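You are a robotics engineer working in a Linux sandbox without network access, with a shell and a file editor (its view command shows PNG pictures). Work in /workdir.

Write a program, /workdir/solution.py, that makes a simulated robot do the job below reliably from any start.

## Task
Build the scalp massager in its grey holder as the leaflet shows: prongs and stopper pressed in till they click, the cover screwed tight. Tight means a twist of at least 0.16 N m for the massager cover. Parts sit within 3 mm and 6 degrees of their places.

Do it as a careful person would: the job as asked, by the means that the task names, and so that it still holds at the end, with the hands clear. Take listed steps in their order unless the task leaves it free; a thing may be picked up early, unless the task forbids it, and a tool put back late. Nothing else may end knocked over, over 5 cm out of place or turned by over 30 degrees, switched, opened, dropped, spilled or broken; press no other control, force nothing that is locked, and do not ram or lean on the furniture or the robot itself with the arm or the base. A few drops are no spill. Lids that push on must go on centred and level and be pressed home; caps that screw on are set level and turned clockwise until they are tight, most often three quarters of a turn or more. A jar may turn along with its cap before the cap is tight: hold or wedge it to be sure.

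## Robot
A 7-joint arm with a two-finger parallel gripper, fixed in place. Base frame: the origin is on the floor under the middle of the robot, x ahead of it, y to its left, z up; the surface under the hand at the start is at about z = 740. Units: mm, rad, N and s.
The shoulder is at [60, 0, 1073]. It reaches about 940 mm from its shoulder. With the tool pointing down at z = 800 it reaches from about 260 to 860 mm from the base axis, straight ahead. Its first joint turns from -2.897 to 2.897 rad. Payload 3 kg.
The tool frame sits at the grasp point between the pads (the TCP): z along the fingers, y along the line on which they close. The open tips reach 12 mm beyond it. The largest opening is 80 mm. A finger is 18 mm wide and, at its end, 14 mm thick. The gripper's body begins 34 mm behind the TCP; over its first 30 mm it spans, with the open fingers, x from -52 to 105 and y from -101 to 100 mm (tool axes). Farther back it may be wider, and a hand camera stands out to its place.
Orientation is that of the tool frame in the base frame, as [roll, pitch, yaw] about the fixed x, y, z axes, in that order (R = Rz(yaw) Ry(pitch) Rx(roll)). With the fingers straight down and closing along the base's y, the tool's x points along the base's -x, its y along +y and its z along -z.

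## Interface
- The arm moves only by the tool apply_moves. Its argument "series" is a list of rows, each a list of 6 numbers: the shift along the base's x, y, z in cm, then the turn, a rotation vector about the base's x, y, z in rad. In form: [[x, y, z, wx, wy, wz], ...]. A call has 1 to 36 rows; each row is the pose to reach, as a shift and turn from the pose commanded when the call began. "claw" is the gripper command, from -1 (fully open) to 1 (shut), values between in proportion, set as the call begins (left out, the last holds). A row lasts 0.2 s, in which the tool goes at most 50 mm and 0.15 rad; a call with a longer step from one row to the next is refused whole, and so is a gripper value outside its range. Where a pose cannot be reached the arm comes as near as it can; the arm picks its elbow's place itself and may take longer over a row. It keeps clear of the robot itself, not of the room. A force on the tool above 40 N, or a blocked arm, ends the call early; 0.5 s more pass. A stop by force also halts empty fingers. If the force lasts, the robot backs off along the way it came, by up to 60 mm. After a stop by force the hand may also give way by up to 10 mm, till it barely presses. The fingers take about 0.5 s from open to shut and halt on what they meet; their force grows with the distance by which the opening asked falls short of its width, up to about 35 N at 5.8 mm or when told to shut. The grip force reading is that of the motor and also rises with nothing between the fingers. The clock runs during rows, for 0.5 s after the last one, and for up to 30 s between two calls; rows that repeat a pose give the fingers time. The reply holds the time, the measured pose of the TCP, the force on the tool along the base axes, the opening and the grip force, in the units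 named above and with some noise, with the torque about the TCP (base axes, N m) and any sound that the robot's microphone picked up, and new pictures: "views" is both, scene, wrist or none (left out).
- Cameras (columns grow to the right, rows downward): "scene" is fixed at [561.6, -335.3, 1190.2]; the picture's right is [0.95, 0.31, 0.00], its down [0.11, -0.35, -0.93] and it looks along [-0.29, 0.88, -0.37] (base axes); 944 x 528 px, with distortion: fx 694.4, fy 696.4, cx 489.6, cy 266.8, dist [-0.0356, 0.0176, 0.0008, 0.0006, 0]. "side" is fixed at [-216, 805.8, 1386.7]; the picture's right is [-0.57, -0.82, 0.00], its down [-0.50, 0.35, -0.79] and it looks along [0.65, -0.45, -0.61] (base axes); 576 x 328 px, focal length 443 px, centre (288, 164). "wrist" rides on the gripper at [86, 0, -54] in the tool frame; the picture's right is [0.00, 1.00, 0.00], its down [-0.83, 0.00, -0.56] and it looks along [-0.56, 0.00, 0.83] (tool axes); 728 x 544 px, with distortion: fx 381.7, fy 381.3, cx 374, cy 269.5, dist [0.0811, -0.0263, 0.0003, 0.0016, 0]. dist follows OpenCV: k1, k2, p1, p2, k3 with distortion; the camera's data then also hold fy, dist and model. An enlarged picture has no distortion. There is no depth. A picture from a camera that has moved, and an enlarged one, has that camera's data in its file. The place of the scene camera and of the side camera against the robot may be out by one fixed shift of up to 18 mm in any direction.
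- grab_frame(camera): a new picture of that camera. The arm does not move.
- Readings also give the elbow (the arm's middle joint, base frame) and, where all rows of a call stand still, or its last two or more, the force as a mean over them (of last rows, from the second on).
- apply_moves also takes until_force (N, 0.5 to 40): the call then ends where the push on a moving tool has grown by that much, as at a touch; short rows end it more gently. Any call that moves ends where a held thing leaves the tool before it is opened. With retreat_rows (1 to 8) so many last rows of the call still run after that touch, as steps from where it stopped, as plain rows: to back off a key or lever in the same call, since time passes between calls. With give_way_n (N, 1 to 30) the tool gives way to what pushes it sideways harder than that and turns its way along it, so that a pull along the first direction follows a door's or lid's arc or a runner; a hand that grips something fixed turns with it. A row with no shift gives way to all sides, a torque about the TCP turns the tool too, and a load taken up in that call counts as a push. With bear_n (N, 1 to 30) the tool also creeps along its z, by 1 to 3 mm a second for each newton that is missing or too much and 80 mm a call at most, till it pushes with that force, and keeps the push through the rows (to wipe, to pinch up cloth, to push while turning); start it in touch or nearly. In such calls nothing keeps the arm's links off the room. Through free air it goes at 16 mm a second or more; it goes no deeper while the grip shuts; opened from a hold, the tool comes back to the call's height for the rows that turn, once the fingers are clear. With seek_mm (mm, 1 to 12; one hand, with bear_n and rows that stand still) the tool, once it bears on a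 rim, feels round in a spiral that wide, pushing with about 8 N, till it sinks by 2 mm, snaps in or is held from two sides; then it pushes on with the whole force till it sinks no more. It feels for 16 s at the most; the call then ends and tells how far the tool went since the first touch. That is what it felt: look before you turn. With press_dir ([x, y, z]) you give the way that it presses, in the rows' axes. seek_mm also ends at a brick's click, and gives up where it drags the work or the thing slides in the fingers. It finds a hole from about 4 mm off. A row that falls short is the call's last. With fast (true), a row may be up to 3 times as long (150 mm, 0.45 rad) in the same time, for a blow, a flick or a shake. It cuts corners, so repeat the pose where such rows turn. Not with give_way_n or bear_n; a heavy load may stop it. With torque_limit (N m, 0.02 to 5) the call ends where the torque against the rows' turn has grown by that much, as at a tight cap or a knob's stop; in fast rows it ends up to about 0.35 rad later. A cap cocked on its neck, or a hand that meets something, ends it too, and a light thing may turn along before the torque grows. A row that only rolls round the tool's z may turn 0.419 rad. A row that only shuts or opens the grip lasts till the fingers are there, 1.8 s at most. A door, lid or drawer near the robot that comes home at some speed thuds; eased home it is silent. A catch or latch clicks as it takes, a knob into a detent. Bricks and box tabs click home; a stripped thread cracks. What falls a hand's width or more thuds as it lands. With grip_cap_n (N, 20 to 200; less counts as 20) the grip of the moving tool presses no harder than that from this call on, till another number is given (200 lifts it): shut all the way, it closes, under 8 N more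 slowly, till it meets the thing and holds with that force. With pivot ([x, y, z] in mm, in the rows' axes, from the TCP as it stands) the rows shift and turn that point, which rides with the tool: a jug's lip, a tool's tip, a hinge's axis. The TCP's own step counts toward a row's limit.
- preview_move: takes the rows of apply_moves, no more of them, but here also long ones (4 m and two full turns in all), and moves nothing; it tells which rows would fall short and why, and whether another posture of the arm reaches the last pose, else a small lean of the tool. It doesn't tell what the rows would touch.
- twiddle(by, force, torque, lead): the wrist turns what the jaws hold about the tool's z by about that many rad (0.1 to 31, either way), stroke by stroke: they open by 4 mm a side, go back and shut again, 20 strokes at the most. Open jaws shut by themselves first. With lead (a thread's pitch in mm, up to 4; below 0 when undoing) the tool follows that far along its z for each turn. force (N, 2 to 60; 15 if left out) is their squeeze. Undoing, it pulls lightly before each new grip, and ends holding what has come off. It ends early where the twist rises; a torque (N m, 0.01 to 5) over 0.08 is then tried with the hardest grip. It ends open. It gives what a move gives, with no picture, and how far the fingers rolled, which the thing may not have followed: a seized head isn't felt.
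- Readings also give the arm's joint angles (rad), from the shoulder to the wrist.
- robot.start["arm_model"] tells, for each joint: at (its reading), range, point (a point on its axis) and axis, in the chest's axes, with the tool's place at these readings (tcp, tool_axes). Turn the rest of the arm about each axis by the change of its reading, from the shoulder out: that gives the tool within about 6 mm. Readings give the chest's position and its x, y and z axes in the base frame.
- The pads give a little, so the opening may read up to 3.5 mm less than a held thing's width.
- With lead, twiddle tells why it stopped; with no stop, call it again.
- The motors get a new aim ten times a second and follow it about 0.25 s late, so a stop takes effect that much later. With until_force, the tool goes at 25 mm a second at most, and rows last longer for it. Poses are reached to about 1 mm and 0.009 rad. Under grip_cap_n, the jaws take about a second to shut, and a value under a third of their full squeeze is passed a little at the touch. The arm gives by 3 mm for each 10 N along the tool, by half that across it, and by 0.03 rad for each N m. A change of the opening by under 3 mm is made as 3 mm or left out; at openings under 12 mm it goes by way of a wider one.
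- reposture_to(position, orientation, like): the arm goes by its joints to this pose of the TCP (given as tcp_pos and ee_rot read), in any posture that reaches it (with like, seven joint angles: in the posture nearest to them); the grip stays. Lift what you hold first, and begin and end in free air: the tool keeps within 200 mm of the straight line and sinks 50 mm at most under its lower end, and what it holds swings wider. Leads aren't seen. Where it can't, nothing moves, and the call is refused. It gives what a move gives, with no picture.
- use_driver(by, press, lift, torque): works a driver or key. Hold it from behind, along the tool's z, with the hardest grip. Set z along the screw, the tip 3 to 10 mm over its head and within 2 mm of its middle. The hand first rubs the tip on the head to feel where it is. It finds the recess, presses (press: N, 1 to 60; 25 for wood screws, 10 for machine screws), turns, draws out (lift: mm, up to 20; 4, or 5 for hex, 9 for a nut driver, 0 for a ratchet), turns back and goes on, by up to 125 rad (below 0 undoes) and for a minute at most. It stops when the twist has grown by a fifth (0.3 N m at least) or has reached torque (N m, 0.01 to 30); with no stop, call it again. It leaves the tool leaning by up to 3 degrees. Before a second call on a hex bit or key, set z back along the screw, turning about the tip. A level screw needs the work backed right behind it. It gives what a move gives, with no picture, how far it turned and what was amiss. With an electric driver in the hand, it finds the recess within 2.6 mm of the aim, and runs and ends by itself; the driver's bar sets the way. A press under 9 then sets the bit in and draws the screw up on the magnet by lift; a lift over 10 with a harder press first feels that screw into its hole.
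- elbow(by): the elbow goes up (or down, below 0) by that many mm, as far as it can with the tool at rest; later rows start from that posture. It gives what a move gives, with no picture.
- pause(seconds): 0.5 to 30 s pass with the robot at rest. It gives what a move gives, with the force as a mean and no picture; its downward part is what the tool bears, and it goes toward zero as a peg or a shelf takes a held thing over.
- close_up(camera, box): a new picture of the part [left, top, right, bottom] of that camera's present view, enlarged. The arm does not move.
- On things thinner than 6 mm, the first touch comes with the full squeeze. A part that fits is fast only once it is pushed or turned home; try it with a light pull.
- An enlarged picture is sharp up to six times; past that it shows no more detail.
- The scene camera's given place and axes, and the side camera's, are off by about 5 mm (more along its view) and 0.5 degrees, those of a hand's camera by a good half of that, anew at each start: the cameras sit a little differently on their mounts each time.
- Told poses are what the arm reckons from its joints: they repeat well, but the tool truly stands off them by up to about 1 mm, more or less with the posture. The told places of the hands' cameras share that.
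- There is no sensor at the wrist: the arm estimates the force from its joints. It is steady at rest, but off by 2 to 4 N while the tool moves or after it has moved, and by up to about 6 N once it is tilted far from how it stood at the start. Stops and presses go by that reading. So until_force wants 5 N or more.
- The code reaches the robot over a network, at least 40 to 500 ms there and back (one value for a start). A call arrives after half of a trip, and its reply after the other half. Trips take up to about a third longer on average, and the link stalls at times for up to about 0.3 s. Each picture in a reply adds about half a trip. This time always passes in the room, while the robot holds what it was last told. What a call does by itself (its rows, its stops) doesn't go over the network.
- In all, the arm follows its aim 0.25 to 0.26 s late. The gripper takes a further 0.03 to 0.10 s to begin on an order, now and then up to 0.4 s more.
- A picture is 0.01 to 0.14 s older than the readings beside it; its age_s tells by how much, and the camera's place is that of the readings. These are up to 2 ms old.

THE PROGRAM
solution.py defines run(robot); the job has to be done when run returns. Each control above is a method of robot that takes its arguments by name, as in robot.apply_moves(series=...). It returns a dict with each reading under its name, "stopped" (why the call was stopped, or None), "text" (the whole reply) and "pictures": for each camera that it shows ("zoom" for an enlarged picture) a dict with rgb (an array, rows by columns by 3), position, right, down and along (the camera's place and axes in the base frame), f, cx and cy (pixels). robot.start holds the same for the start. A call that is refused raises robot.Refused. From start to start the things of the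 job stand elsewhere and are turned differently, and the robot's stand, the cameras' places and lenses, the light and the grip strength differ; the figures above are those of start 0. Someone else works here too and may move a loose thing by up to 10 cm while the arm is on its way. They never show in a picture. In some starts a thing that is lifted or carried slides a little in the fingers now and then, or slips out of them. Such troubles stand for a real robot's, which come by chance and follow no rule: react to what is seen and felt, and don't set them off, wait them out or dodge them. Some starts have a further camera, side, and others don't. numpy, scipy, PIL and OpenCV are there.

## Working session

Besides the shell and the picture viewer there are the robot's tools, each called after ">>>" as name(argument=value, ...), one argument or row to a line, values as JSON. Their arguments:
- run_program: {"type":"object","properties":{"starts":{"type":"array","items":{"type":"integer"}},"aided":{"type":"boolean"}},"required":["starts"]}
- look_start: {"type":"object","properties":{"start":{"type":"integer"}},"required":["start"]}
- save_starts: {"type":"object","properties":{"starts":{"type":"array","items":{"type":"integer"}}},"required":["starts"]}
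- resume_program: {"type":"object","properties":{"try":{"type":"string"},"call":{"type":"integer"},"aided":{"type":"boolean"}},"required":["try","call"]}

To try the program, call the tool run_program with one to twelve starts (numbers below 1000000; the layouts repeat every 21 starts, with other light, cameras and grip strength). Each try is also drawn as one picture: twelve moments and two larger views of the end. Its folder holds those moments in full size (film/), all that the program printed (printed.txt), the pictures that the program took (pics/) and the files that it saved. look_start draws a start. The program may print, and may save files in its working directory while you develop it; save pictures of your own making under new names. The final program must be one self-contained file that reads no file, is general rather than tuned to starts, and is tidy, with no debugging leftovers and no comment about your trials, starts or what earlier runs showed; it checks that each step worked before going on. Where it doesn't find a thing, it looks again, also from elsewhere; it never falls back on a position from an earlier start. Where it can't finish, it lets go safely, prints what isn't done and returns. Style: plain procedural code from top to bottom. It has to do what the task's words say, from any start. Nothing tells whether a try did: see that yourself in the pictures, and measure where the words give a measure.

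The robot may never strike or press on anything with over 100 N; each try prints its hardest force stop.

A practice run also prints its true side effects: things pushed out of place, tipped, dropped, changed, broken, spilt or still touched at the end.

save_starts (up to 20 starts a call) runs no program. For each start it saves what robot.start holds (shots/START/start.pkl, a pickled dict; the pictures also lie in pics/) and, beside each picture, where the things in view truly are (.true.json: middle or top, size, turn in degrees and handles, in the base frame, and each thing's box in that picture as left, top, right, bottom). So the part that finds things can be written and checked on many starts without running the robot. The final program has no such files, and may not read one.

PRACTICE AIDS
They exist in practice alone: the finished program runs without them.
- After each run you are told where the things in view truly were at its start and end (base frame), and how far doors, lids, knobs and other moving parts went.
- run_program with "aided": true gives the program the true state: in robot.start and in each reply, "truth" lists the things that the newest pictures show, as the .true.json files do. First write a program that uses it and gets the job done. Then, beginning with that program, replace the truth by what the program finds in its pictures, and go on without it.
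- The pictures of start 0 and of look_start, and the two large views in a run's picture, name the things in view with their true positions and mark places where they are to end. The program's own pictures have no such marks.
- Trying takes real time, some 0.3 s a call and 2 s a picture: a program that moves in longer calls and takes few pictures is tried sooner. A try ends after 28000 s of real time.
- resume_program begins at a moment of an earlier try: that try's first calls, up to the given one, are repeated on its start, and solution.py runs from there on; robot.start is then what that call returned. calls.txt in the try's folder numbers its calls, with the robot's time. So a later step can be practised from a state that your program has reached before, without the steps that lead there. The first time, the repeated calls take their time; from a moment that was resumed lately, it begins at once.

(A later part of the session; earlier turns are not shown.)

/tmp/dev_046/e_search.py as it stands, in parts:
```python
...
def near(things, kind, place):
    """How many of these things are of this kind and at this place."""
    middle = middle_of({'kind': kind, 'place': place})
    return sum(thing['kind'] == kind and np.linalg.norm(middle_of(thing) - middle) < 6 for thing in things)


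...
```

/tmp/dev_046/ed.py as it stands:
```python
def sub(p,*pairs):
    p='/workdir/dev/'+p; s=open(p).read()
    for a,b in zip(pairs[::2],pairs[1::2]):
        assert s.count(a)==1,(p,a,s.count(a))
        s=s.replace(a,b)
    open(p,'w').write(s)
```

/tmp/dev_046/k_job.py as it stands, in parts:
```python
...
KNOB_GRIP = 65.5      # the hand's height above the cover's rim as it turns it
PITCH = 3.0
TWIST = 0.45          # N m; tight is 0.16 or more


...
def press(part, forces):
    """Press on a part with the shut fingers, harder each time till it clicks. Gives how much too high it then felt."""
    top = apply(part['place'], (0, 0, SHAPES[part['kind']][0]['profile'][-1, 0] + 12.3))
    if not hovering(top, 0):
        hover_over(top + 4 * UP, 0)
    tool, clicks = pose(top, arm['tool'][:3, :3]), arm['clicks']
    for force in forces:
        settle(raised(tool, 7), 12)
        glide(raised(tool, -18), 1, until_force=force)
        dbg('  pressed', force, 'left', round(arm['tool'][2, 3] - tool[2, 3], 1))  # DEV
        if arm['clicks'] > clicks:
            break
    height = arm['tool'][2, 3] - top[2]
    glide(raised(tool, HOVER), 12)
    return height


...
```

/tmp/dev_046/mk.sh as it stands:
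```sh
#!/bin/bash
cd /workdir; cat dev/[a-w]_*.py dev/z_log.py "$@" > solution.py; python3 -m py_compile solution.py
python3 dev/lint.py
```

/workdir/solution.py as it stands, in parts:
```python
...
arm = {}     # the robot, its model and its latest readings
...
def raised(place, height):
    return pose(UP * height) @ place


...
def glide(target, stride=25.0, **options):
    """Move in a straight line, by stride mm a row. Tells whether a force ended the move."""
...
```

```bash
cd /workdir && cat dev/j_handling.py
```

```text
# ---------------------------------------------------------------- taking and putting down

# A part that stops higher than this above its seat has caught on something.
CAUGHT = {'plate': 2.5, 'prong': 3.0, 'tank': 4.0, 'cover': 3.0, 'stopper': 4.5}


def grip_is(width):
    return -3.5 < arm['opening'] - width < 3.0


def distrust(part):
    """Have a part searched for anew, and be slower to believe in it at this place."""
    forget(part)
    arm['mistaken'].append(part)


def look_closely(part, plan):
    """Bring the hand to where a plan begins, and correct the place of the part by a picture from there."""
    kind = part['kind']
    set_opening(plan['opening'])
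    build_roofs()
    travel(plan['joints'])
    picture = look()
    place, quality = fit_variants(kind, part['place'], [picture], known(but=part), 6)
    dbg('  hover', kind, show(part['place']), '->', show(place), round(quality, 2))  # DEV
    if quality < CONVINCING[kind]:
        distrust(part)
        arm['failed'].append(plan['route'][-1])
        raise Trouble(f'the {kind} is no longer where it was')
    part['place'] = place
    neighbours = [thing for thing in loose() if np.linalg.norm(middle_of(thing) - middle_of(part)) < 200]
    if drop_vanished(picture, [thing for thing in neighbours if not near(arm['missed'], thing['kind'], thing['place'])]):
        raise Trouble(f'something near the {kind} has moved')
    return picture


def line_up(part, plan):
    """The planned route to a part, corrected by a close look."""
    before = part['place']
    look_closely(part, plan)
    distance, angle = apart(part['place'], before)
    route = [part['place'] @ inv(before) @ tool for tool in plan['route']]
    build_roofs(but=with_contents(part))
    if distance > 10 or angle > 0.3 or hand_room(waypoints(route, 6), plan['opening']).min() == 0:
        raise Trouble(f"the way to the {part['kind']} is not as planned")
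    return route


def reach_down(over, tool, to_ground=False):
    """Go down to a pose beside or round a part, or else till the fingers just clear the ground."""
    settle(over, within=2)
    settle(raised(tool, 26), 8)
    left = feel_down(tool, 7, 2.5 * to_ground)
    dbg('  reached, left', round(left, 1), 'off', np.round(apply(inv(tool), arm['tool'][:3, 3]), 1))  # DEV
    if left > 2.5:
        arm['failed'].append(tool)
        raise Trouble('the fingers met something on their way down')
    if to_ground:
        glide(raised(arm['tool'], 0.8))


def take(part, plan, route=None):
    """Grasp a part, see how it sits in the hand, and lift it."""
    kind = part['kind']
    *_, over, tool = route or line_up(part, plan)
    reach_down(over, tool, plan['family'] == 'lengthwise')
    set_opening(0)
    dbg('  grip', arm['opening'])  # DEV
    forget(part)
    arm['handled'].add(kind)
    if not grip_is(plan['width']):
        arm['failed'].append(tool)
        set_opening(plan['opening'])
        glide(over, 8)
        raise Trouble(f'the {kind} is not between the fingers')
    place = tool @ plan['hold']
    if kind in KNOBS:
        place = arm['tool'] @ pose((0, -apply(inv(arm['tool']), place[:3, 3])[1], 0)) @ inv(arm['tool']) @ place
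    else:
        place, quality = fit(kind, place, [look()], (1.5, 1.5, 0.1, 0, 0, 3), known(), 3)
        dbg('  held', show(tool @ plan['hold']), '->', show(place), round(quality, 2))  # DEV
    arm['load'] = {'kind': kind, 'hold': inv(arm['tool']) @ place, 'width': arm['opening']}
    glide(raised(over, 32 * (len(with_contents(part)) > 1)), 8)
    check_grip()


def holding():
    return arm['load'] is not None and arm['opening'] > arm['load']['width'] - 6


def check_grip():
    if not holding():
        raise Trouble(f"the {arm['load']['kind']} has slipped out of the fingers")


def seen_in_hand(picture):
    """Where the picture shows the part in the hand."""
    kind, place = carried()['kind'], carried()['place']
    if kind == 'prong':   # its distance from the camera hardly shows
        end_on = round(abs(unit(camera(picture)[:3, 3] - place[:3, 3]) @ place[:3, 2]))
        frame, spread = place, (1.5 * end_on, 1, 1.5 * (1 - end_on), 1.5, 3 * end_on, 0)
    elif kind == 'plate':
        frame, spread = arm['tool'] @ pose((0, 0, 6)), (1.5, 0.3, 1.5, 0.5, 4, 0.5)
    else:
        frame, spread = place @ pose((0, 0, KNOBS[kind][0] + 8)), (0.4, 0.5, 2, 0, 1.2, 0)
    return fit(kind, place, [picture], spread, (), 5, frame)[0]


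def check_hold(picture):
    """Allow for a small slide of the part in the hand; one that has slid far has to be taken anew."""
    check_grip()
    load = arm['load']
    if load['kind'] == 'stopper':   # in the hand's shadow it can't be told from its background
        return
    place = seen_in_hand(picture)
    quality = agreement(load['kind'], place, [picture], least=0.2)
    dbg('  in hand', show(arm['tool'] @ load['hold']), '->', show(place), round(quality, 2))  # DEV
    if quality > 0.45:
        load['hold'] = inv(arm['tool']) @ place
    elif load['kind'] not in KNOBS:
        raise Trouble(f"the {load['kind']} has slid in the fingers")


def carried():
    return {'kind': arm['load']['kind'], 'place': arm['tool'] @ arm['load']['hold'], 'set': False}


def let_go(opening):
    """Open the hand and lift it off. Gives the part that it held."""
    part = carried()
    set_opening(opening)
    arm['load'] = None
    world['things'].append(part)
    glide(raised(arm['tool'], HOVER), 10)
    return part


def park():
    """Put the part in the hand down on a free place."""
    load = arm['load']
    build_roofs()
    plan = plan_parking(load['kind'], load['hold'], load['width'], arm['tool'][:3, 3])
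    if plan is None:
        raise Trouble(f"there is no free place for the {load['kind']}")
    travel(plan['joints'], load)
    check_grip()
    tool = plan['route'][-1]
    left = feel_down(tool, 6, 2)
    dbg('  parked', show(plan['place']), 'left', round(left, 1))  # DEV
    check_grip()
    if left > 15:
        arm['failed'].append(tool)
        raise Trouble('the place that seemed free is not')
    part = let_go(plan['opening'])
    part['place'] = flat(*(part['place'] - plan['place'])[:2, 3], 0) @ plan['place']


def shove(prong, plan):
    _, over, start, end = line_up(prong, plan)
    reach_down(over, start, plan['by tip'])
    way = (end - start)[:3, 3]
    forget(prong)
    arm['failed'].append(end)
    glide(pose(way) @ arm['tool'], 3, until_force=8)
    glide(pose(2 * UP - 3 * unit(way)) @ arm['tool'])
    glide(raised(arm['tool'], HOVER), 10)


def cheapest(parts, planner):
    """The best plan that a planner has for any of these parts: price, part and plan."""
    plans = [(price(plan), part, plan) for part, plan in zip(parts, map(planner, parts)) if plan]
    return min(plans, key=lambda found: found[0], default=(np.inf, None, None))


def plan_loosening(parts):
    """The easiest way to get one of these parts into the open, by lifting or pushing it: price, part and plan."""
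    lift = cheapest(parts, plan_grasp)
    if lift[0] <= 9:
        return lift
    push = cheapest([part for part in parts if part['kind'] == 'prong'], plan_shove)
    return push if push[0] < lift[0] + 2 else lift


def hinders(thing, parts, cost):
    """Whether one of the parts would be clearly easier to get at than for this cost if the thing were gone."""
    if not any(0 < np.linalg.norm(middle_of(thing) - middle_of(part)) < 160 for part in parts):
        return False
    things = known()
    forget(thing)
    eased = plan_loosening(parts)[0] < cost - 4
    world['things'] = things
    return eased


def loosen(parts):
    """Get one of these parts into the open, or else make room round them. Tells whether anything could be done."""
    cost, part, plan = plan_loosening(parts)
    if cost > 16:
        aside = cheapest([thing for thing in loose('tank', 'cover', 'plate') if hinders(thing, parts, cost)], plan_grasp)
        cost, part, plan = aside if aside[1] else (cost, part, plan)
    if plan is None:
        return False
    if 'by tip' in plan:
        dbg('shove', show(part['place']), plan['by tip'], plan['grade'], round(cost, 1), (plan['route'][-1] - plan['route'][-2])[:3, 3].round(), '=>', show(plan['outcome']))  # DEV
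        shove(part, plan)
    else:
        dbg('move aside', part['kind'], show(part['place']), plan['family'], plan['grade'], plan['opening'], round(cost, 1))  # DEV
        take(part, plan)
        park()
    return True


def fetch(kind, seat):
    """Take a loose part of this kind in such a way that it can go to its seat."""
    for _ in range(8):
        review()
        _, part, plan = cheapest(loose(kind), lambda each: plan_grasp(each, seat))
        if plan:
            dbg('fetch', kind, show(part['place']), plan['family'], plan['grade'], plan['opening'])  # DEV
            return take(part, plan)
        if not loosen(loose(kind)):
            break
    for part in loose(kind):   # it may have been seen wrongly
        distrust(part)
    raise Trouble(f'the {kind} cannot be taken where it lies')


def plan_into_bore(prong):
    """The fingers fit into the holder's bore only in its very middle, and barely open."""
    middle = apply(known('holder')[0]['place'], (0, 0, 6.5))
    tools = [reaching(middle, bearing(prong['place'][:3, 2]) + yaw) for yaw in (0, 180)]
    build_roofs(but=[prong, known('holder')[0]])
    plan = choose([{'route': [viewpoint(tool, 75), raised(tool, 75), tool], 'opening': 16, 'cost': 0} for tool in tools])
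    if plan is None:
        raise Trouble('the hand cannot get into the holder')
    return plan


def roll_to_middle(prong, tool):
    """Roll a prong in the bore toward its middle under the shut fingertips; it goes half as far as they do."""
    along, aside, _ = apply(inv(tool), prong['place'][:3, 3])
    x = along - np.clip(along, -6, 6)
    limit = np.sqrt(34.5 ** 2 - (abs(x) + 9.5) ** 2) - 22
    start = np.clip(1.6 * aside, -limit, limit)
    stroke = min(2.4 * abs(aside), limit + abs(start), 2 * (13 + abs(start) - abs(aside)))
    top = raised(tool @ pose((x, start, 0)), 12.6)
    set_opening(0)
    reach_down(raised(top, 55), top, True)
    glide(raised(arm['tool'] @ pose((0, -np.sign(aside) * stroke, 0)), -2), 2, until_force=12)
    glide(raised(arm['tool'], 55), 8)
    prong['place'] = pose(-np.sign(aside) * stroke / 2 * tool[:3, 1]) @ prong['place']


def fish_out(prong):
    """Take a prong out of the holder's bore."""
    holder = known('holder')[0]
    for _ in range(10):
        plan = plan_into_bore(prong)
        picture = look_closely(prong, plan)
        refit(holder, picture, spread=(1, 1, 0, 0, 0, 0))
        plan = plan_into_bore(prong)
        tool = plan['route'][-1]
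        _, aside, along = apply(inv(prong['place']), tool[:3, 3])
        width = 14.2 if along > -9.5 else 9.6
        dbg('  bore', round(aside, 1), round(along, 1))  # DEV
        if abs(aside) + width / 2 < 8.5:
            hold = inv(tool) @ pose(aside * prong['place'][:3, 1]) @ prong['place']
            take(prong, {**plan, 'hold': hold, 'width': 11.2, 'family': 'bore'}, plan['route'])
            return park()
        roll_to_middle(prong, tool)
    raise Trouble('the prong in the holder cannot be got to its middle')


def draw_near(point, distance):
    """Carry the load low over the table toward a point, as far as the way is free, so that a fall does little harm."""
    way = (point - middle_of(carried())) * (1, 1, 0)
    way *= max(0, 1 - distance / np.linalg.norm(way))
    steps = waypoints([arm['tool'], pose(way) @ arm['tool']], 10)
    joints, good = solve(steps, np.tile(arm['joints'], (len(steps), 1)), 20)
    good &= (hand_room(steps, arm['opening'], arm['load']) >= 3) & arm_clear(joints) & (joint_room(joints) > 0.1)
    count = np.cumprod(good).sum()
    if count > 2:
        glide(steps[count - 1])
        check_grip()


def carry_to(seat):
    """Carry the load to where the camera sees its seat. Gives the picture and the load's turn on the seat."""
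    load = arm['load']
    build_roofs()
    draw_near(seat[:3, 3], 120)
    build_roofs(but=known('tank') * (load['kind'] == 'cover'))
    plan = plan_delivery(load['kind'], load['hold'], seat)
    if plan is None:
        raise Trouble(f"the {load['kind']} cannot be brought to its place as it is held")
    build_roofs()
    travel(plan['joints'], load)
    picture = look()
    check_hold(picture)
    return picture, turn('z', plan['yaw'])


def ring_of(radius, count=6):
    return [radius * heading(360 * k / count) for k in range(count)]


def lower_into(seat, asides, beyond=4.0):
    """Lower the load into its seat; where it catches, try again a little to the side."""
    kind = arm['load']['kind']
    above, peek = LEAD_IN[kind]
    tool = seat @ inv(arm['load']['hold'])
    settle(raised(tool, peek), within=2)
    for aside in [np.zeros(3)] + asides:
        aim = pose(aside) @ tool
        settle(raised(aim, above), 10)
        left = feel_down(aim, 6, beyond, 1)
        dbg('  lowered', kind, np.round(aside, 1), 'left', round(left, 1))  # DEV
        check_grip()
        if left < CAUGHT[kind]:
            return
        if left > above - 3:
            break
        glide(raised(arm['tool'], above - left), 8)
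    raise Trouble(f'the {kind} does not go into its place')
```

```bash
cd /workdir && cat dev/f_room.py dev/e_search.py
```

```text
# ---------------------------------------------------------------- keeping clear of things

MARGINS = np.array([0.8, 2, 3.5, 5, 8, 12, 18])
TALLEST = 1010.0     # nothing on the table stands higher than the leaflet
MAST = (-160, 160)   # the post on the robot's own stand


def build_roofs(but=()):
    """Height maps of everything except these things, grown by each of the margins."""
    heights = world['clutter'].copy()
    for thing in known():
        if not any(thing is other for other in but):
            points = apply(thing['place'], skin(thing['kind']))
            np.maximum.at(heights, cells(points, 1), points[:, 2].astype(np.float32))
    roofs, grown = [], 0
    for margin in MARGINS:
        heights = cv2.dilate(heights, round_kernel(round(margin) - grown))
        grown = round(margin)
        roofs.append(heights + np.float32(margin))
    world['roofs'] = np.dstack(roofs)


def margins_kept(points):
    """For each of a stack of point sets, how many of the margins all its points keep."""
    if 'roofs' not in world:
        return (points[..., 2].min(-1)[:, None] > TALLEST + MARGINS).sum(1)
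    return (points[..., 2:] > world['roofs'][cells(points, 1)]).all(1).sum(1)


@cache
def hand_skin(opening):
    """Points on the fingers, including the room that they close through, and on the rest of the hand."""
    gap = box((-9.5, 9.5), (-opening / 2, opening / 2), (11.9, 12))
    return box_skin(fingers(opening) + [gap], 3.0), box_skin(HAND_BODY, 9.0)


def hand_room(tools, opening, load=None):
    """A grade for the room round the hand and its load at each tool pose: 0 collides, 5 is ample."""
    tips, body = hand_skin(round(opening))
    if load is not None:
        tips = np.r_[tips, apply(load['hold'], skin(load['kind'])[::23])]
    grades = []
    for some in np.array_split(tools, len(tools) // 100 + 1):
        bulk = apply(some, body)
        over_table = (bulk[..., 2].min(1)[:, None] > TABLE + MARGINS).sum(1)
        grades.append(np.minimum(margins_kept(apply(some, tips)), np.minimum(margins_kept(bulk), over_table) - 2))
    return np.clip(np.concatenate(grades), 0, 5)


BALL = unit(np.array([p for p in itertools.product((-2, -1, 0, 1, 2), repeat=3) if max(np.abs(p)) == 2], float))


def arm_clear(joints, from_mast=135):
    """Whether the arm, taken as a row of balls, keeps off the mast, the table and the things on it."""
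    points, axes, tools = forward(joints)
    elbow, wrist = points[:, 3], points[:, 4]
    balls = [(apply(tools, (0, 0, -190)), 52), (wrist + 50 * axes[:, 5], 52), (wrist - 50 * axes[:, 5], 52)]
    balls += [(wrist + share * (elbow - wrist), 55 + 30 * share) for share in (0, 0.2, 0.4, 0.6, 0.8, 1)]
    surface = np.concatenate([middle[:, None] + radius * BALL for middle, radius in balls], 1)
    off_mast = np.linalg.norm(points[:, 2:, :2] - MAST, axis=2).min(1) > from_mast
    return (margins_kept(surface) >= 6) & (surface[..., 2].min(1) > TABLE + 10) & off_mast


def postures(route):
    """Postures at the first of these tool poses from which the arm can follow them all, the nearest first."""
    joints, good = solve(route[-1], seed_postures(route[-1]), 40, relax=True)
    for target in route[::-1]:
        joints = joints[good]
        if len(joints) == 0:
            return joints
        joints, good = solve(target, joints, 6)
        good &= (joint_room(joints) > 0.08) & (np.abs(joints[:, 2]) < 1.6) & arm_clear(joints, 155)
    for refused in arm['refused']:
        good &= np.abs(joints - refused).max(1) > 0.25
    return np.array(sorted(joints[good], key=effort))


def effort(joints):
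    """What a posture costs: the way there, and nearness to the joints' ends."""
    way = np.abs(joints - arm['joints']) @ (1, 1, 1, 1, 0.7, 0.7, 0.35)
    return way + abs(joints[2]) + 0.5 * abs(joints[4]) + 8 * max(0, 0.35 - joint_room(joints))


def choose(options, least=1):
    """The best of the options that is clear and within reach, with its posture; or None.

    An option holds a cost, the fingers' opening, and a route: tool poses joined by straight moves.
    """
    options = [{**option, 'cost': option['cost'] + 5 * times_failed(option['route'][-1])}
               for option in options if within_reach(option['route'][-1])]
    options.sort(key=lambda option: option['cost'])
    best, bound = None, np.inf
    for batch in (options[k:k + 120] for k in range(0, len(options), 120)):
        if batch[0]['cost'] >= bound:
            break
        for opening in {option['opening'] for option in batch}:
            some = [option for option in batch if option['opening'] == opening]
            for option, grade in zip(some, hand_room(np.array([option['route'][-1] for option in some]), opening)):
                option['grade'] = grade
        for option in sorted((option for option in batch if option['grade'] >= least), key=price):
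            if price(option) >= bound:
                break
            option['grade'] = hand_room(waypoints(option['route'], 6), option['opening']).min()
            found = postures(waypoints(option['route'], 45)) if option['grade'] >= least else []
            if len(found) and price(option) + 0.4 * effort(found[0]) < bound:
                best, bound = {**option, 'joints': found[0]}, price(option) + 0.4 * effort(found[0])
    return best


def price(option):
    return option['cost'] + (9, 6, 3.5, 2, 1, 0)[option['grade']]


def times_failed(tool):
    return sum(np.abs((tool - other) * (30, 30, 30, 1)).max() < 7 for other in arm['failed'])


def within_reach(tool):
    return np.linalg.norm(apply(tool, (0, 0, -207)) - arm['points'][0]) < 795


def waypoints(route, spacing):
    found = [route[0][None]]
    for start, end in zip(route, route[1:]):
        distance, angle = apart(start, end)
        count = int(max(distance, 120 * angle) / spacing) + 1
        found.append(between(start, end, np.arange(1, count + 1) / count))
    return np.concatenate(found)


def lifted(joints, height):
    """A posture like this one with the hand at least so high, drawn in where the arm is far out."""
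    tool = forward(joints[None])[2][0]
    target = raised(tool, max(0, height - tool[2, 3]))
    inward = -heading(bearing(tool[:3, 3] - arm['points'][0]))
    for pull in (0, 30, 70, 120):
        found, good = solve(pose(pull * inward) @ target, joints[None], 20)
        if good[0] and joint_room(found[0]) > 0.05:
            return found[0]
    return joints


def joint_path(goal, load):
    """Postures on a clear way to the goal, as low as the things in between allow."""
    ends = np.array([arm['joints'], goal])
    first, last = hand_room(forward(ends)[2], arm['opening'], load)
    heights = sorted([0, 830, 870, 910, 960, 1020, 1090, forward(goal[None])[2][0, 2, 3]])
    for ample, height in itertools.product((4, 2), heights):
        path = np.array([ends[0], lifted(ends[0], height), lifted(goal, height), goal])
        counts = [int(np.abs(b - a).max() / 0.03) + 2 for a, b in zip(path, path[1:])]
        steps = np.concatenate([np.linspace(a, b, count) for a, b, count in zip(path, path[1:], counts)])
        gain = np.arange(len(steps)) // (4 if ample == 4 else 8)
        wanted = np.minimum(ample, np.minimum(first + gain, last + gain[::-1]))
        if (hand_room(forward(steps)[2], arm['opening'], load) >= wanted).all() and arm_clear(steps)[gain > 1].all():
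            return path
    arm['refused'].append(goal)
    raise Trouble('there is no clear way for the arm')


# ---------------------------------------------------------------- finding things on the table

SPAN = 500   # the maps reach this far to each side of world['middle']

# A way of resting: the pose over the ground, the height that is best told from above, and the turns worth trying.
PLATE_FLAT = (np.eye(4), 9, range(0, 180, 10))
PRONG_LYING = (flat(8, 0, 6.9) @ turn('y', 83), 7, range(0, 180, 12))
TANK_UPRIGHT = (np.eye(4), 38, [0])
TANK_LYING = (flat(-30, 0, 33.55) @ turn('y', 90), 34, range(0, 360, 15))
COVER_UPRIGHT = (np.eye(4), 42, [0])
COVER_LYING = (flat(-30, 0, 40.7) @ turn('y', 90), 41, range(0, 360, 15))
STOPPER_UPRIGHT = (flat(0, 0, 8), 22, [0])
STOPPER_LYING = (flat(-4, 0, 10.45) @ turn('y', 90), 11, range(0, 360, 20))
STOPPER_OVERTURNED = (flat(0, 0, 13.9) @ turn('y', 180), 14, [0])

# How each thing may rest, on what (None for the table) and how high that ground is; the usual way comes first.
RESTING = {
    'holder': [((np.eye(4), 6, range(0, 90, 10)), None, 0)],
    'leaflet': [((turn('x', -27), 0, range(0, 360, 6)), None, 0)],
    'block': [((np.eye(4), 40, range(0, 180, 4)), None, 0)],
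    'plate': [(PLATE_FLAT, None, 0), (PLATE_FLAT, 'holder', SEAT + 3)],
    'prong': [(PRONG_LYING, None, 0), (PRONG_LYING, 'block', 40), (PRONG_LYING, 'holder', SEAT + FLOOR)],
    'tank': [(TANK_UPRIGHT, None, 0), (TANK_LYING, None, 0), (TANK_UPRIGHT, 'holder', SEAT + 10)],
    'cover': [(COVER_UPRIGHT, None, 0), (COVER_LYING, None, 0), (COVER_UPRIGHT, 'holder', SEAT + 15)],
    'stopper': [(STOPPER_UPRIGHT, 'block', 32)] + [
        (way, *ground) for way in (STOPPER_UPRIGHT, STOPPER_LYING, STOPPER_OVERTURNED)
        for ground in ((None, 0), ('block', 40))],
}
CONVINCING = {'holder': 0.7, 'leaflet': 0.35, 'block': 0.45, 'stopper': 0.55, 'plate': 0.55, 'tank': 0.4, 'cover': 0.4,
              'prong': 0.6}


def cells(points, size):
    """Row and column of the map cell under each point."""
    index = np.clip(np.rint((points[..., :2] - world['middle'][:2] + SPAN) / size), 0, 2 * SPAN // size)
    return index[..., 0].astype(int), index[..., 1].astype(int)


def cell_points(size, height=TABLE):
    steps = np.arange(-SPAN, SPAN + 1, size)
    return np.stack(np.meshgrid(steps, steps, [0], indexing='ij'), -1)[:, :, 0] + [*world['middle'][:2], height]


def from_shoulder():
    """How far each cell of the table's map is from the arm's first axis."""
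    return np.linalg.norm((cell_points(2) - arm['points'][0])[..., :2], axis=2)


def top_view(pictures, test, height, size):
    """For each map cell at this height, the share of the pictures that show it and pass the test there."""
    grid, layers = cell_points(size, height), []
    for picture in pictures:
        image = np.where(picture['rgb'].any(-1), test(picture), np.nan).astype(np.float32)
        for solid in fingers(picture['opening']):
            spots = pixels(picture, apply(picture['tool'], corners(solid).reshape(-1, 3)))
            cv2.fillConvexPoly(image, cv2.convexHull(spots.astype(np.int32)), np.nan)
        layers.append(sample(image, pixels(picture, grid)))
    return np.nansum(layers, 0) / np.maximum(np.isfinite(layers).sum(0), 1)


def round_kernel(radius):
    return cv2.getStructuringElement(cv2.MORPH_ELLIPSE, (2 * int(radius) + 1,) * 2)


def stamp(look, place, size):
    """A filter that answers with 1 where a thing, turned as given, is seen from above."""
    spots = np.rint(apply(place, skin(look))[:, :2] / size).astype(int)
    half = np.abs(spots).max() + 3
    shape = np.zeros((2 * half + 1,) * 2, np.float32)
    shape[tuple((spots + half).T)] = 1
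    band = cv2.dilate(shape, round_kernel(2)) - shape
    if look == 'leaflet':   # it hides what is behind it
        band *= size * np.tensordot(place[:2, 1], np.indices(shape.shape) - half, 1) < 40
    return shape / shape.sum() - band / band.sum()


def ground_under(points):
    """The height of the table, or of what stands on it, closely under each point."""
    columns = points[:, None] - np.arange(0, 16, 0.25)[:, None] * UP
    filled = np.zeros(columns.shape[:2], bool)
    for thing in known('holder', 'block', 'plate'):
        filled |= inside(SHAPES[thing['kind']], apply(inv(thing['place']), columns))
    return np.where(filled & ~filled[:, :1], columns[..., 2] + 0.1, TABLE).max(1)


def lie_down(place):
    """The pose in which a prong comes to rest here."""
    way = heading(bearing(place[:3, 2]))
    z, _, radius = SHAPES['prong'][0]['profile'].T
    ground = ground_under(np.array([*place[:2, 3], max(place[2, 3], TABLE + 7)]) + z[:, None] * way)
    slopes = np.linspace(-0.2, 0.4, 61)
    heights = (ground + radius - slopes[:, None] * (z + 5)).max(1)
    slope = slopes[heights.argmin()]
    return flat(*place[:2, 3], heights.min() + 5 * slope, bearing(way)) @ turn('y', 90 - np.degrees(np.arcsin(slope)))


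def fit_resting(kind, guess, pictures, others, reach):
    """Fit a thing that rests as guessed; one that has been in the hand may also have come down askew."""
    if kind == 'prong':
        rough, _ = fit(kind, lie_down(guess), pictures, (reach, reach, 3, 4, 4, 15), others, reach)
        place, quality = fit(kind, lie_down(rough), pictures, (2, 2, 0.5, 2, 2, 5), others, 2)
        place = lie_down(place)
    else:
        spread = (reach, reach, 7 if kind == 'holder' else 0.7, 0, 0, 10)
        place, quality = fit(kind, guess, pictures, spread, others, reach)
    if quality < 0.8 and kind in arm['handled']:
        askew = fit(kind, guess, pictures, (reach, reach, 5, 8, 8, 10), others, reach + 2)
        if askew[1] > max(quality + 0.15, 0.65):
            return askew
    return place, quality


def fit_variants(kind, guess, pictures, others, reach):
    """The best fit, given that a rough look leaves open which way a prong points and where the leaflet ends."""
    guesses = [guess]
    if kind == 'prong':
        middle = apply(guess, (0, 0, -8))
        guesses.append(flat(*middle, 180) @ pose(-middle) @ guess)
    if kind == 'leaflet':
        in_line, _ = fit_resting(kind, guess, pictures, others, reach)
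        guesses = [in_line @ pose((x, 0, 0)) for x in range(-160, 161, 40)]
    return max((fit_resting(kind, each, pictures, others, reach) for each in guesses), key=second)


def known(*kinds, but=None):
    return [thing for thing in world['things'] if thing is not but and (not kinds or thing['kind'] in kinds)]


def loose(*kinds):
    return [thing for thing in known(*kinds) if not thing['set']]


def forget(thing):
    world['things'] = known(but=thing)


def near(things, kind, place):
    """How many of these things are of this kind and at this place."""
    middle = middle_of({'kind': kind, 'place': place})
    return sum(thing['kind'] == kind and np.linalg.norm(middle_of(thing) - middle) < 6 for thing in things)


def sightings(kind, resting, pictures, count):
    """Up to count things of this kind, resting like this, that the pictures show and that aren't known yet."""
    (rest, height, yaws), support, ground = resting
    look = LOOKS.get(kind, [kind])[0]
    size = {'leaflet': 8, 'holder': 4}.get(kind, 2)
    share = top_view(pictures, lambda picture: colour(picture, look) > 0, TABLE + ground + height, size)
    if kind == 'prong':
        share -= cv2.morphologyEx(share, cv2.MORPH_OPEN, round_kernel(9))
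    share *= world['area'][::size // 2, ::size // 2]
    for thing in known(kind):
        share = erase(share, thing, size)
    allowed = np.ones_like(share)
    if support == 'holder':
        allowed *= np.linalg.norm((cell_points(size) - world['middle'])[..., :2], axis=2) < 50
    if support == 'block':
        allowed -= erase(allowed, known('block')[0], size) if known('block') else 1
    if kind == 'leaflet':   # it faces the holder
        allowed = np.array([(cell_points(size) - world['middle']) @ heading(yaw + 90) > 0 for yaw in yaws])
    stamps, found = [stamp(look, turn('z', yaw) @ rest, size) for yaw in yaws], []
    for _ in range(count + 4):
        scores = allowed * [cv2.filter2D(share, -1, each, borderType=cv2.BORDER_CONSTANT) for each in stamps]
        if sum(thing['quality'] > CONVINCING[kind] + 0.2 for thing in found) == count or scores.max() < 0.08:
            break
        k, *cell = np.unravel_index(scores.argmax(), scores.shape)
        guess = flat(*cell_points(size)[tuple(cell)][:2], TABLE + ground, yaws[k]) @ rest
        place, quality = fit_variants(kind, guess, pictures, known() + found, 3 * size)
        dbg('     try', kind, show(place), round(scores.max(), 2), round(quality, 2)) if DEBUG or quality < CONVINCING[kind] or kind in arm['handled'] else 0  # DEV
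        quality -= max(0, 0.25 - scores.max()) + 0.1 * near(arm['mistaken'], kind, place)
        quality -= 0.1 * (resting is not RESTING[kind][0])
        convincing = quality > CONVINCING[kind] and not near(known() + found, kind, place)
        if convincing:
            found.append({'kind': kind, 'place': place, 'set': kind in ('holder', 'leaflet'), 'quality': quality})
        share = erase(share, {'kind': look, 'place': place if convincing else guess}, size)
    return found


def search(kind, pictures, count=1):
    """Add up to count things of this kind that the pictures show to the known ones."""
    ways = RESTING[kind] if 'clutter' in world else RESTING[kind][:1]
    found = [thing for resting in ways for thing in sightings(kind, resting, pictures, count)]
    found.sort(key=lambda thing: -thing['quality'])
    distinct = [thing for k, thing in enumerate(found) if not near(found[:k], kind, thing['place'])]
    world['things'] += distinct[:count]


def middle_of(thing):
    return apply(thing['place'], skin(thing['kind']).mean(0))


def second(pair):
    return pair[1]


def erase(image, thing, size, margin=3):
    covered = np.zeros(image.shape, np.uint8)
    covered[cells(apply(thing['place'], skin(thing['kind'])), size)] = 1
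    return image * (cv2.dilate(covered, round_kernel(margin / size)) == 0)


def map_table(pictures):
    """Where bare wood shows, and the table's extent."""
    wood = top_view(pictures, lambda picture: is_wood(picture['rgb']), TABLE, 2) > 0.15
    wood = cv2.morphologyEx(wood.astype(np.uint8), cv2.MORPH_OPEN, round_kernel(4))
    if not wood.any():
        raise Trouble('the table is not to be seen')
    _, labels, stats, _ = cv2.connectedComponentsWithStats(wood)
    top = labels == 1 + stats[1:, cv2.CC_STAT_AREA].argmax()
    world['wood'] = wood
    world['table'] = cv2.fillConvexPoly(np.zeros_like(wood), cv2.convexHull(cv2.findNonZero(top.astype(np.uint8))), 1)
    world['area'] = world['table']
```

```bash
cd /workdir && cat dev/z_log.py dev/tr.sh dev/lint.py; grep -n "pressed" runs/046_*/trace.txt | awk '{print $NF, $(NF-2)}' | sort -n | awk '{a[NR]=$0} END {for(i=1;i<=NR;i+=6) print a[i]; print a[NR]}'; grep -n "pressed" runs/046_start31/trace.txt
```

```text
# ---- development only
import sys, pickle, time, traceback
DEBUG = False
LOG = []
CALLS = [0]
def show(p): return f'{np.round(p[:3,3],1).tolist()} lean {lean(p):.1f} yaw {bearing(p[:3,0]):.1f}'
def dbg(*a):
    with open('trace.txt', 'a') as f: print(f'[{CALLS[0]-1} p{len(LOG)-1}]', *a, file=f)
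_note = note
def note(reply):
    CALLS[0] += 1
    r = _note(reply)
    if 'heard' in r['text']: dbg('   SOUND', [l for l in r['text'].splitlines() if 'heard' in l])
    if reply.get('stopped') and 'asked' not in reply['stopped']: dbg('   STOP', reply['stopped'][:70], np.round(reply['ft_force']), 'op', reply['opening'], np.round(reply['tcp_pos']))
    arm['truth'] = reply.get('truth') or arm.get('truth')
    return r
_look = look
def look():
    p = _look()
    LOG.append(dict(tool=arm['tool'], opening=arm['opening'], joints=arm['joints'], mount=arm['mount'].copy(), by=[f.name for f in traceback.extract_stack()[-4:-1]],
                    things=[dict(t) for t in world['things']], load=arm.get('load') and dict(arm['load']), truth=arm.get('truth'), call=CALLS[0]-1))
    return p
def save_log():
    pickle.dump(dict(log=LOG, world={k: v for k, v in world.items() if k != 'roofs'}, arm={k: v for k, v in arm.items() if k != 'robot'}), open('state.pkl', 'wb'))
_run = run
def run(robot):
    t = time.process_time()
    try: _run(robot)
    except Exception: dbg(traceback.format_exc()); print(traceback.format_exc()[-300:])
    finally: save_log()
    print('cpu', round(time.process_time() - t), len(LOG), 'pics', CALLS[0], 'calls', arm['clicks'], 'clicks')
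#!/bin/bash
# tr.sh run start [from] [to]: compact trace
grep -v "try \|notch\|posture off" /workdir/runs/$(printf %03d $1)_start$2/trace.txt | awk -F'[][ ]' -v a=${3:-0} -v b=${4:-99999} '$2>=a && $2<=b' | sed -E 's/ lean / L/g; s/ yaw / Y/g; s/, /,/g; s/  +/ /g' | cut -c1-170
import ast,builtins,sys
t=ast.parse(open('/workdir/solution.py').read()); F={n.name:n.args for n in t.body if isinstance(n,ast.FunctionDef)}
top=set(F)|set(dir(builtins))
for n in t.body:
    if not isinstance(n,ast.FunctionDef):
        top|={x.id for x in ast.walk(n) if isinstance(x,ast.Name) and isinstance(x.ctx,ast.Store)}|{(a.asname or a.name) for x in ast.walk(n) if isinstance(x,(ast.Import,ast.ImportFrom)) for a in x.names}|({n.name} if isinstance(n,ast.ClassDef) else set())
used=set()
for f in t.body:
    loc={x.id for x in ast.walk(f) if isinstance(x,ast.Name) and isinstance(x.ctx,ast.Store)}|{x.arg for x in ast.walk(f) if isinstance(x,ast.arg)}|{x.name for x in ast.walk(f) if isinstance(x,(ast.ExceptHandler,ast.FunctionDef))}
    loads={x.id for x in ast.walk(f) if isinstance(x,ast.Name) and isinstance(x.ctx,ast.Load)}; used|=loads
    for x in loads-loc-top: print('undefined',x,getattr(f,'name',''))
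    if isinstance(f,ast.FunctionDef):
        if '-u' in sys.argv:
            for x in loc-loads-{'_',f.name,None}: print('unused',x,'in',f.name)
        for c in ast.walk(f):
            if isinstance(c,ast.Call) and isinstance(c.func,ast.Name) and c.func.id in F:
                if c.func.id in loc-{f.name}: print('shadowed call',c.func.id,f.name)
                a=F[c.func.id]; star=[x for x in c.args if isinstance(x,ast.Starred)]; n=len(c.args)-len(star)
                for x in star:
                    s=ast.unparse(x); n+=2 if ':2' in s else 3 if ':3' in s else 99
                if n<90 and not a.vararg and (n>len(a.args) or n+len(c.keywords)<len(a.args)-len(a.defaults)): print('arity',f.name,ast.unparse(c)[:90])
if '-u' in sys.argv: print('unused globals',sorted(x for x in top-used-set(dir(builtins))))
-1.9 22
-1.2 22
-0.9 22
-0.8 22
-0.6 22
-0.4 22
-0.3 22
-0.2 22
-0.0 22
0.0 10
0.2 22
0.4 22
0.5 22
0.9 22
1.2 22
37:[110 p24]   pressed 22 left -0.6
53:[146 p29]   pressed 22 left -0.7
73:[204 p37]   pressed 22 left -0.4
92:[262 p45]   pressed 22 left -0.6
110:[313 p53]   pressed 22 left 0.5
119:[349 p57]   pressed 10 left -0.1
154:[450 p67]   pressed 22 left -0.8
```

```bash
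cd /workdir && dev/tr.sh 46 31 295 320; sed -n 305,322p runs/046_start31/calls.txt | cut -c1-260; cat runs/046_start31/printed.txt | tail
```

```text
[295 p50] grip 13.1
[296 p51] held [264.4,545.1,747.0] L83.1 Y89.8 -> [263.6,545.1,747.0] L83.1 Y90.3 0.86
[302 p52] in hand [466.2,503.7,870.2] L0.1 Y120.1 -> [466.3,503.8,870.5] L0.2 Y120.1 0.84
[302 p52] refit plate [451.0,552.9,784.0] L0.0 Y-44.8 -> [451.5,554.3,784.4] L0.0 Y-44.8 0.81
[306 p52] lowered prong [0. 0. 0.] left -0.9
[311 p53] refit plate [451.5,554.3,784.4] L0.0 Y-44.8 -> [451.0,553.9,783.2] L0.0 Y-45.3 0.86
[311 p53] refit head [450.9,530.8,788.6] L0.0 Y-45.3 -> [451.0,530.7,787.8] L0.0 Y-45.3 0.97
[313 p53] SOUND ['heard: snap']
[313 p53] pressed 22 left 0.5
[316 p54] fetch tank [346.0,784.3,739.8] L0.0 Y0.3 15 5 43
[320 p55] hover tank [346.0,784.3,739.8] L0.0 Y0.3 -> [345.3,784.1,739.8] L0.0 Y0.2 0.96
305 585.1 s apply_moves
306 588.3 s apply_moves
307 589.8 s apply_moves
308 591.6 s apply_moves
309 593.4 s apply_moves
310 596.0 s reposture_to
311 597.0 s apply_moves
312 599.0 s apply_moves
313 603.3 s apply_moves
314 604.9 s apply_moves
315 607.0 s reposture_to
316 608.1 s apply_moves
317 611.1 s apply_moves
318 613.0 s reposture_to
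319 614.7 s reposture_to
320 615.7 s apply_moves
321 617.4 s apply_moves
322 618.9 s apply_moves
The massager is built.
cpu 68 68 pics 453 calls 6 clicks
```

```bash
cd /workdir && dev/tr.sh 46 38 240 330 | head -40; echo; dev/tr.sh 46 34 100 200 | head -40
```

```text
[243 p42] move aside prong [536.0,587.1,747.0] L83.1 Y-132.1 (-1,0) 3 25 3.0
[246 p43] hover prong [536.0,587.1,747.0] L83.1 Y-132.1 -> [535.0,587.0,747.0] L83.1 Y-132.2 1.0
[251 p43] reached,left -0.3 off [ 0.5 -0. 0.3]
[252 p43] grip 13.1
[253 p44] held [535.0,587.0,747.0] L83.1 Y-132.2 -> [534.9,586.9,746.9] L83.1 Y-132.0 0.98
[258 p44] parked [376.3,502.6,746.9] L83.0 Y-90.0 left 0.0
[262 p45] fetch prong [376.6,502.6,746.9] L83.0 Y-90.0 (1,38) 5 25
[266 p46] hover prong [376.6,502.6,746.9] L83.0 Y-90.0 -> [376.3,503.9,747.0] L83.1 Y-90.0 0.93
[272 p46] reached,left -0.9 off [-0.3 0.3 0.9]
[273 p46] grip 13.0
[274 p47] held [376.3,503.9,747.0] L83.1 Y-90.0 -> [376.2,504.0,747.0] L83.1 Y-90.3 0.9
[276 p47] TROUBLE place_prong there is no clear way for the arm
[281 p47] parked [376.3,496.6,746.9] L83.0 Y-90.0 left -0.2
[288 p48] refit plate [558.1,446.5,784.0] L0.0 Y134.3 -> [558.2,446.0,784.0] L0.0 Y134.5 0.84
[288 p48] refit head [581.3,445.7,788.6] L0.0 Y134.5 -> [581.3,445.7,788.6] L0.0 Y134.5 0.0
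[288 p48] refit head [558.4,469.0,788.6] L0.0 Y134.5 -> [558.4,469.0,788.6] L0.0 Y134.5 0.0
[290 p49] fetch prong [376.0,496.5,746.9] L83.0 Y-90.0 (1,38) 5 25
[294 p50] hover prong [376.0,496.5,746.9] L83.0 Y-90.0 -> [376.0,496.5,747.0] L83.1 Y-89.9 0.94
[300 p50] reached,left -0.7 off [-0.5 0.3 0.5]
[301 p50] grip 13.0
[302 p51] held [376.0,496.5,747.0] L83.1 Y-89.9 -> [375.7,496.5,747.0] L83.1 Y-90.3 0.9
[309 p52] in hand [554.8,430.6,870.0] L0.4 Y29.7 -> [554.4,431.2,869.9] L0.7 Y29.7 0.9
[309 p52] refit plate [558.2,446.0,784.0] L0.0 Y134.5 -> [558.6,446.7,784.1] L0.0 Y134.0 0.61
[315 p52] lowered prong [0. 0. 0.] left -0.5
[323 p53] refit plate [558.6,446.7,784.1] L0.0 Y134.0 -> [558.5,446.0,783.5] L0.0 Y134.6 0.86
[323 p53] refit head [581.6,445.9,788.6] L0.0 Y134.6 -> [581.7,445.9,788.7] L0.0 Y134.6 1.0
[323 p53] refit head [558.7,469.1,788.6] L0.0 Y134.6 -> [558.7,469.1,788.6] L0.0 Y134.6 0.0
[325 p53] SOUND ['heard: snap']
[325 p53] pressed 22 left -0.4
[328 p54] shove [552.8,301.5,747.0] L83.1 Y118.1 False 3 14.2 [ 20. -15. 0.] => [563.4,291.7,747.0] L83.1 Y111.5

[101 p23] in hand [523.4,-592.0,870.3] L0.2 Y-0.8 -> [523.4,-591.6,870.3] L1.4 Y-0.8 0.89
[101 p23] refit plate [553.0,-592.9,784.0] L0.0 Y44.3 -> [553.6,-593.4,784.8] L0.0 Y44.7 0.83
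[107 p23] lowered prong [0. 0. 0.] left -0.7
[112 p24] refit plate [553.6,-593.4,784.8] L0.0 Y44.7 -> [552.9,-592.8,783.9] L0.0 Y44.6 0.89
[112 p24] refit head [552.9,-592.8,788.6] L0.0 Y44.6 -> [553.2,-592.7,788.4] L0.0 Y44.6 1.0
[112 p24] refit head [553.0,-569.8,788.6] L0.0 Y44.6 -> [553.0,-569.8,788.6] L0.0 Y44.6 0.0
[112 p24] refit head [529.8,-592.7,788.6] L0.0 Y44.6 -> [529.8,-592.7,788.6] L0.0 Y44.6 0.0
[112 p24] refit head [552.7,-615.9,788.6] L0.0 Y44.6 -> [552.7,-615.9,788.6] L0.0 Y44.6 0.0
[112 p24] refit head [575.9,-593.0,788.6] L0.0 Y44.6 -> [575.9,-593.0,788.6] L0.0 Y44.6 0.0
[115 p24] SOUND ['heard: snap']
[115 p24] pressed 22 left -0.8
[118 p25] fetch prong [641.3,-288.8,746.9] L83.0 Y180.0 (1,38) 5 25
[122 p26] hover prong [641.3,-288.8,746.9] L83.0 Y180.0 -> [642.4,-288.4,747.0] L83.1 Y178.0 0.93
[128 p26] reached,left -0.2 off [ 0.7 -0.4 0.8]
[129 p26] grip 12.9
[130 p27] held [642.4,-288.4,747.0] L83.1 Y178.0 -> [642.1,-288.0,747.0] L83.1 Y177.6 0.88
[132 p27] TROUBLE place_prong the prong cannot be brought to its place as it is held
[140 p27] parked [581.5,-401.8,746.9] L83.0 Y60.0 left -0.5
[145 p28] refit plate [552.9,-592.8,784.0] L0.0 Y44.6 -> [553.2,-593.1,783.9] L0.0 Y44.6 0.91
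[145 p28] refit head [553.3,-570.0,788.6] L0.0 Y44.6 -> [553.3,-570.0,788.6] L0.0 Y44.6 0.0
[145 p28] refit head [530.1,-592.9,788.6] L0.0 Y44.6 -> [530.1,-592.9,788.6] L0.0 Y44.6 0.0
[145 p28] refit head [553.0,-616.1,788.6] L0.0 Y44.6 -> [553.0,-616.1,788.6] L0.0 Y44.6 0.0
[145 p28] refit head [576.2,-593.2,788.6] L0.0 Y44.6 -> [576.2,-593.2,788.6] L0.0 Y44.6 0.0
[147 p29] fetch prong [581.6,-401.3,746.9] L83.0 Y60.0 (1,38) 5 25
[150 p30] hover prong [581.6,-401.3,746.9] L83.0 Y60.0 -> [582.6,-401.4,747.0] L83.1 Y60.1 0.94
[156 p30] reached,left -0.6 off [ 0. -0. 0.8]
[157 p30] grip 12.9
[158 p31] held [582.6,-401.4,747.0] L83.1 Y60.1 -> [582.9,-401.8,747.0] L83.1 Y59.0 0.92
[164 p32] in hand [560.6,-541.1,870.4] L0.1 Y-105.3 -> [561.6,-541.4,869.8] L0.3 Y-105.3 0.87
[164 p32] refit plate [553.2,-593.1,784.0] L0.0 Y44.6 -> [551.6,-594.4,783.7] L0.0 Y43.7 0.72
[170 p32] lowered prong [0. 0. 0.] left -0.2
[175 p33] refit plate [551.6,-594.4,783.7] L0.0 Y43.7 -> [552.4,-594.0,783.3] L0.0 Y44.7 0.82
[175 p33] refit head [552.5,-570.9,788.6] L0.0 Y44.7 -> [552.4,-571.0,788.6] L0.0 Y44.7 1.0
[175 p33] refit head [529.3,-593.9,788.6] L0.0 Y44.7 -> [529.3,-593.9,788.6] L0.0 Y44.7 0.0
[175 p33] refit head [552.3,-617.0,788.6] L0.0 Y44.7 -> [552.3,-617.0,788.6] L0.0 Y44.7 0.0
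[175 p33] refit head [575.4,-594.1,788.6] L0.0 Y44.7 -> [575.4,-594.1,788.6] L0.0 Y44.7 0.0
[177 p33] SOUND ['heard: snap']
[177 p33] pressed 22 left -1.0
[180 p34] move aside prong [431.1,-649.6,747.0] L83.1 Y39.9 (1,12) 2 23 5.5
[184 p35] hover prong [431.1,-649.6,747.0] L83.1 Y39.9 -> [429.4,-650.5,747.0] L83.1 Y37.1 0.94
```

```bash
cd /workdir && python3 - <<'E'
exec(open('/workdir/dev/ed.py').read())
sub('k_job.py', "glide(raised(tool, -18), 1, until_force=force)", "glide(raised(tool, -3 - GIVE * force), 1, until_force=force)",
    "PITCH = 3.0\n", "PITCH = 3.0\nGIVE = 0.3            # mm by which the arm gives for each newton\n")
sub('e_search.py', "0.1 * near(arm['mistaken'], kind, place)", "0.1 * min(2, near(arm['mistaken'], kind, place))")
E
dev/mk.sh && rm -rf /tmp/dev_047 && cp -r dev /tmp/dev_047 && grep -n "GIVE" solution.py
```

```text
1720:GIVE = 0.3            # mm by which the arm gives for each newton
1854:        glide(raised(tool, -3 - GIVE * force), 1, until_force=force)
```

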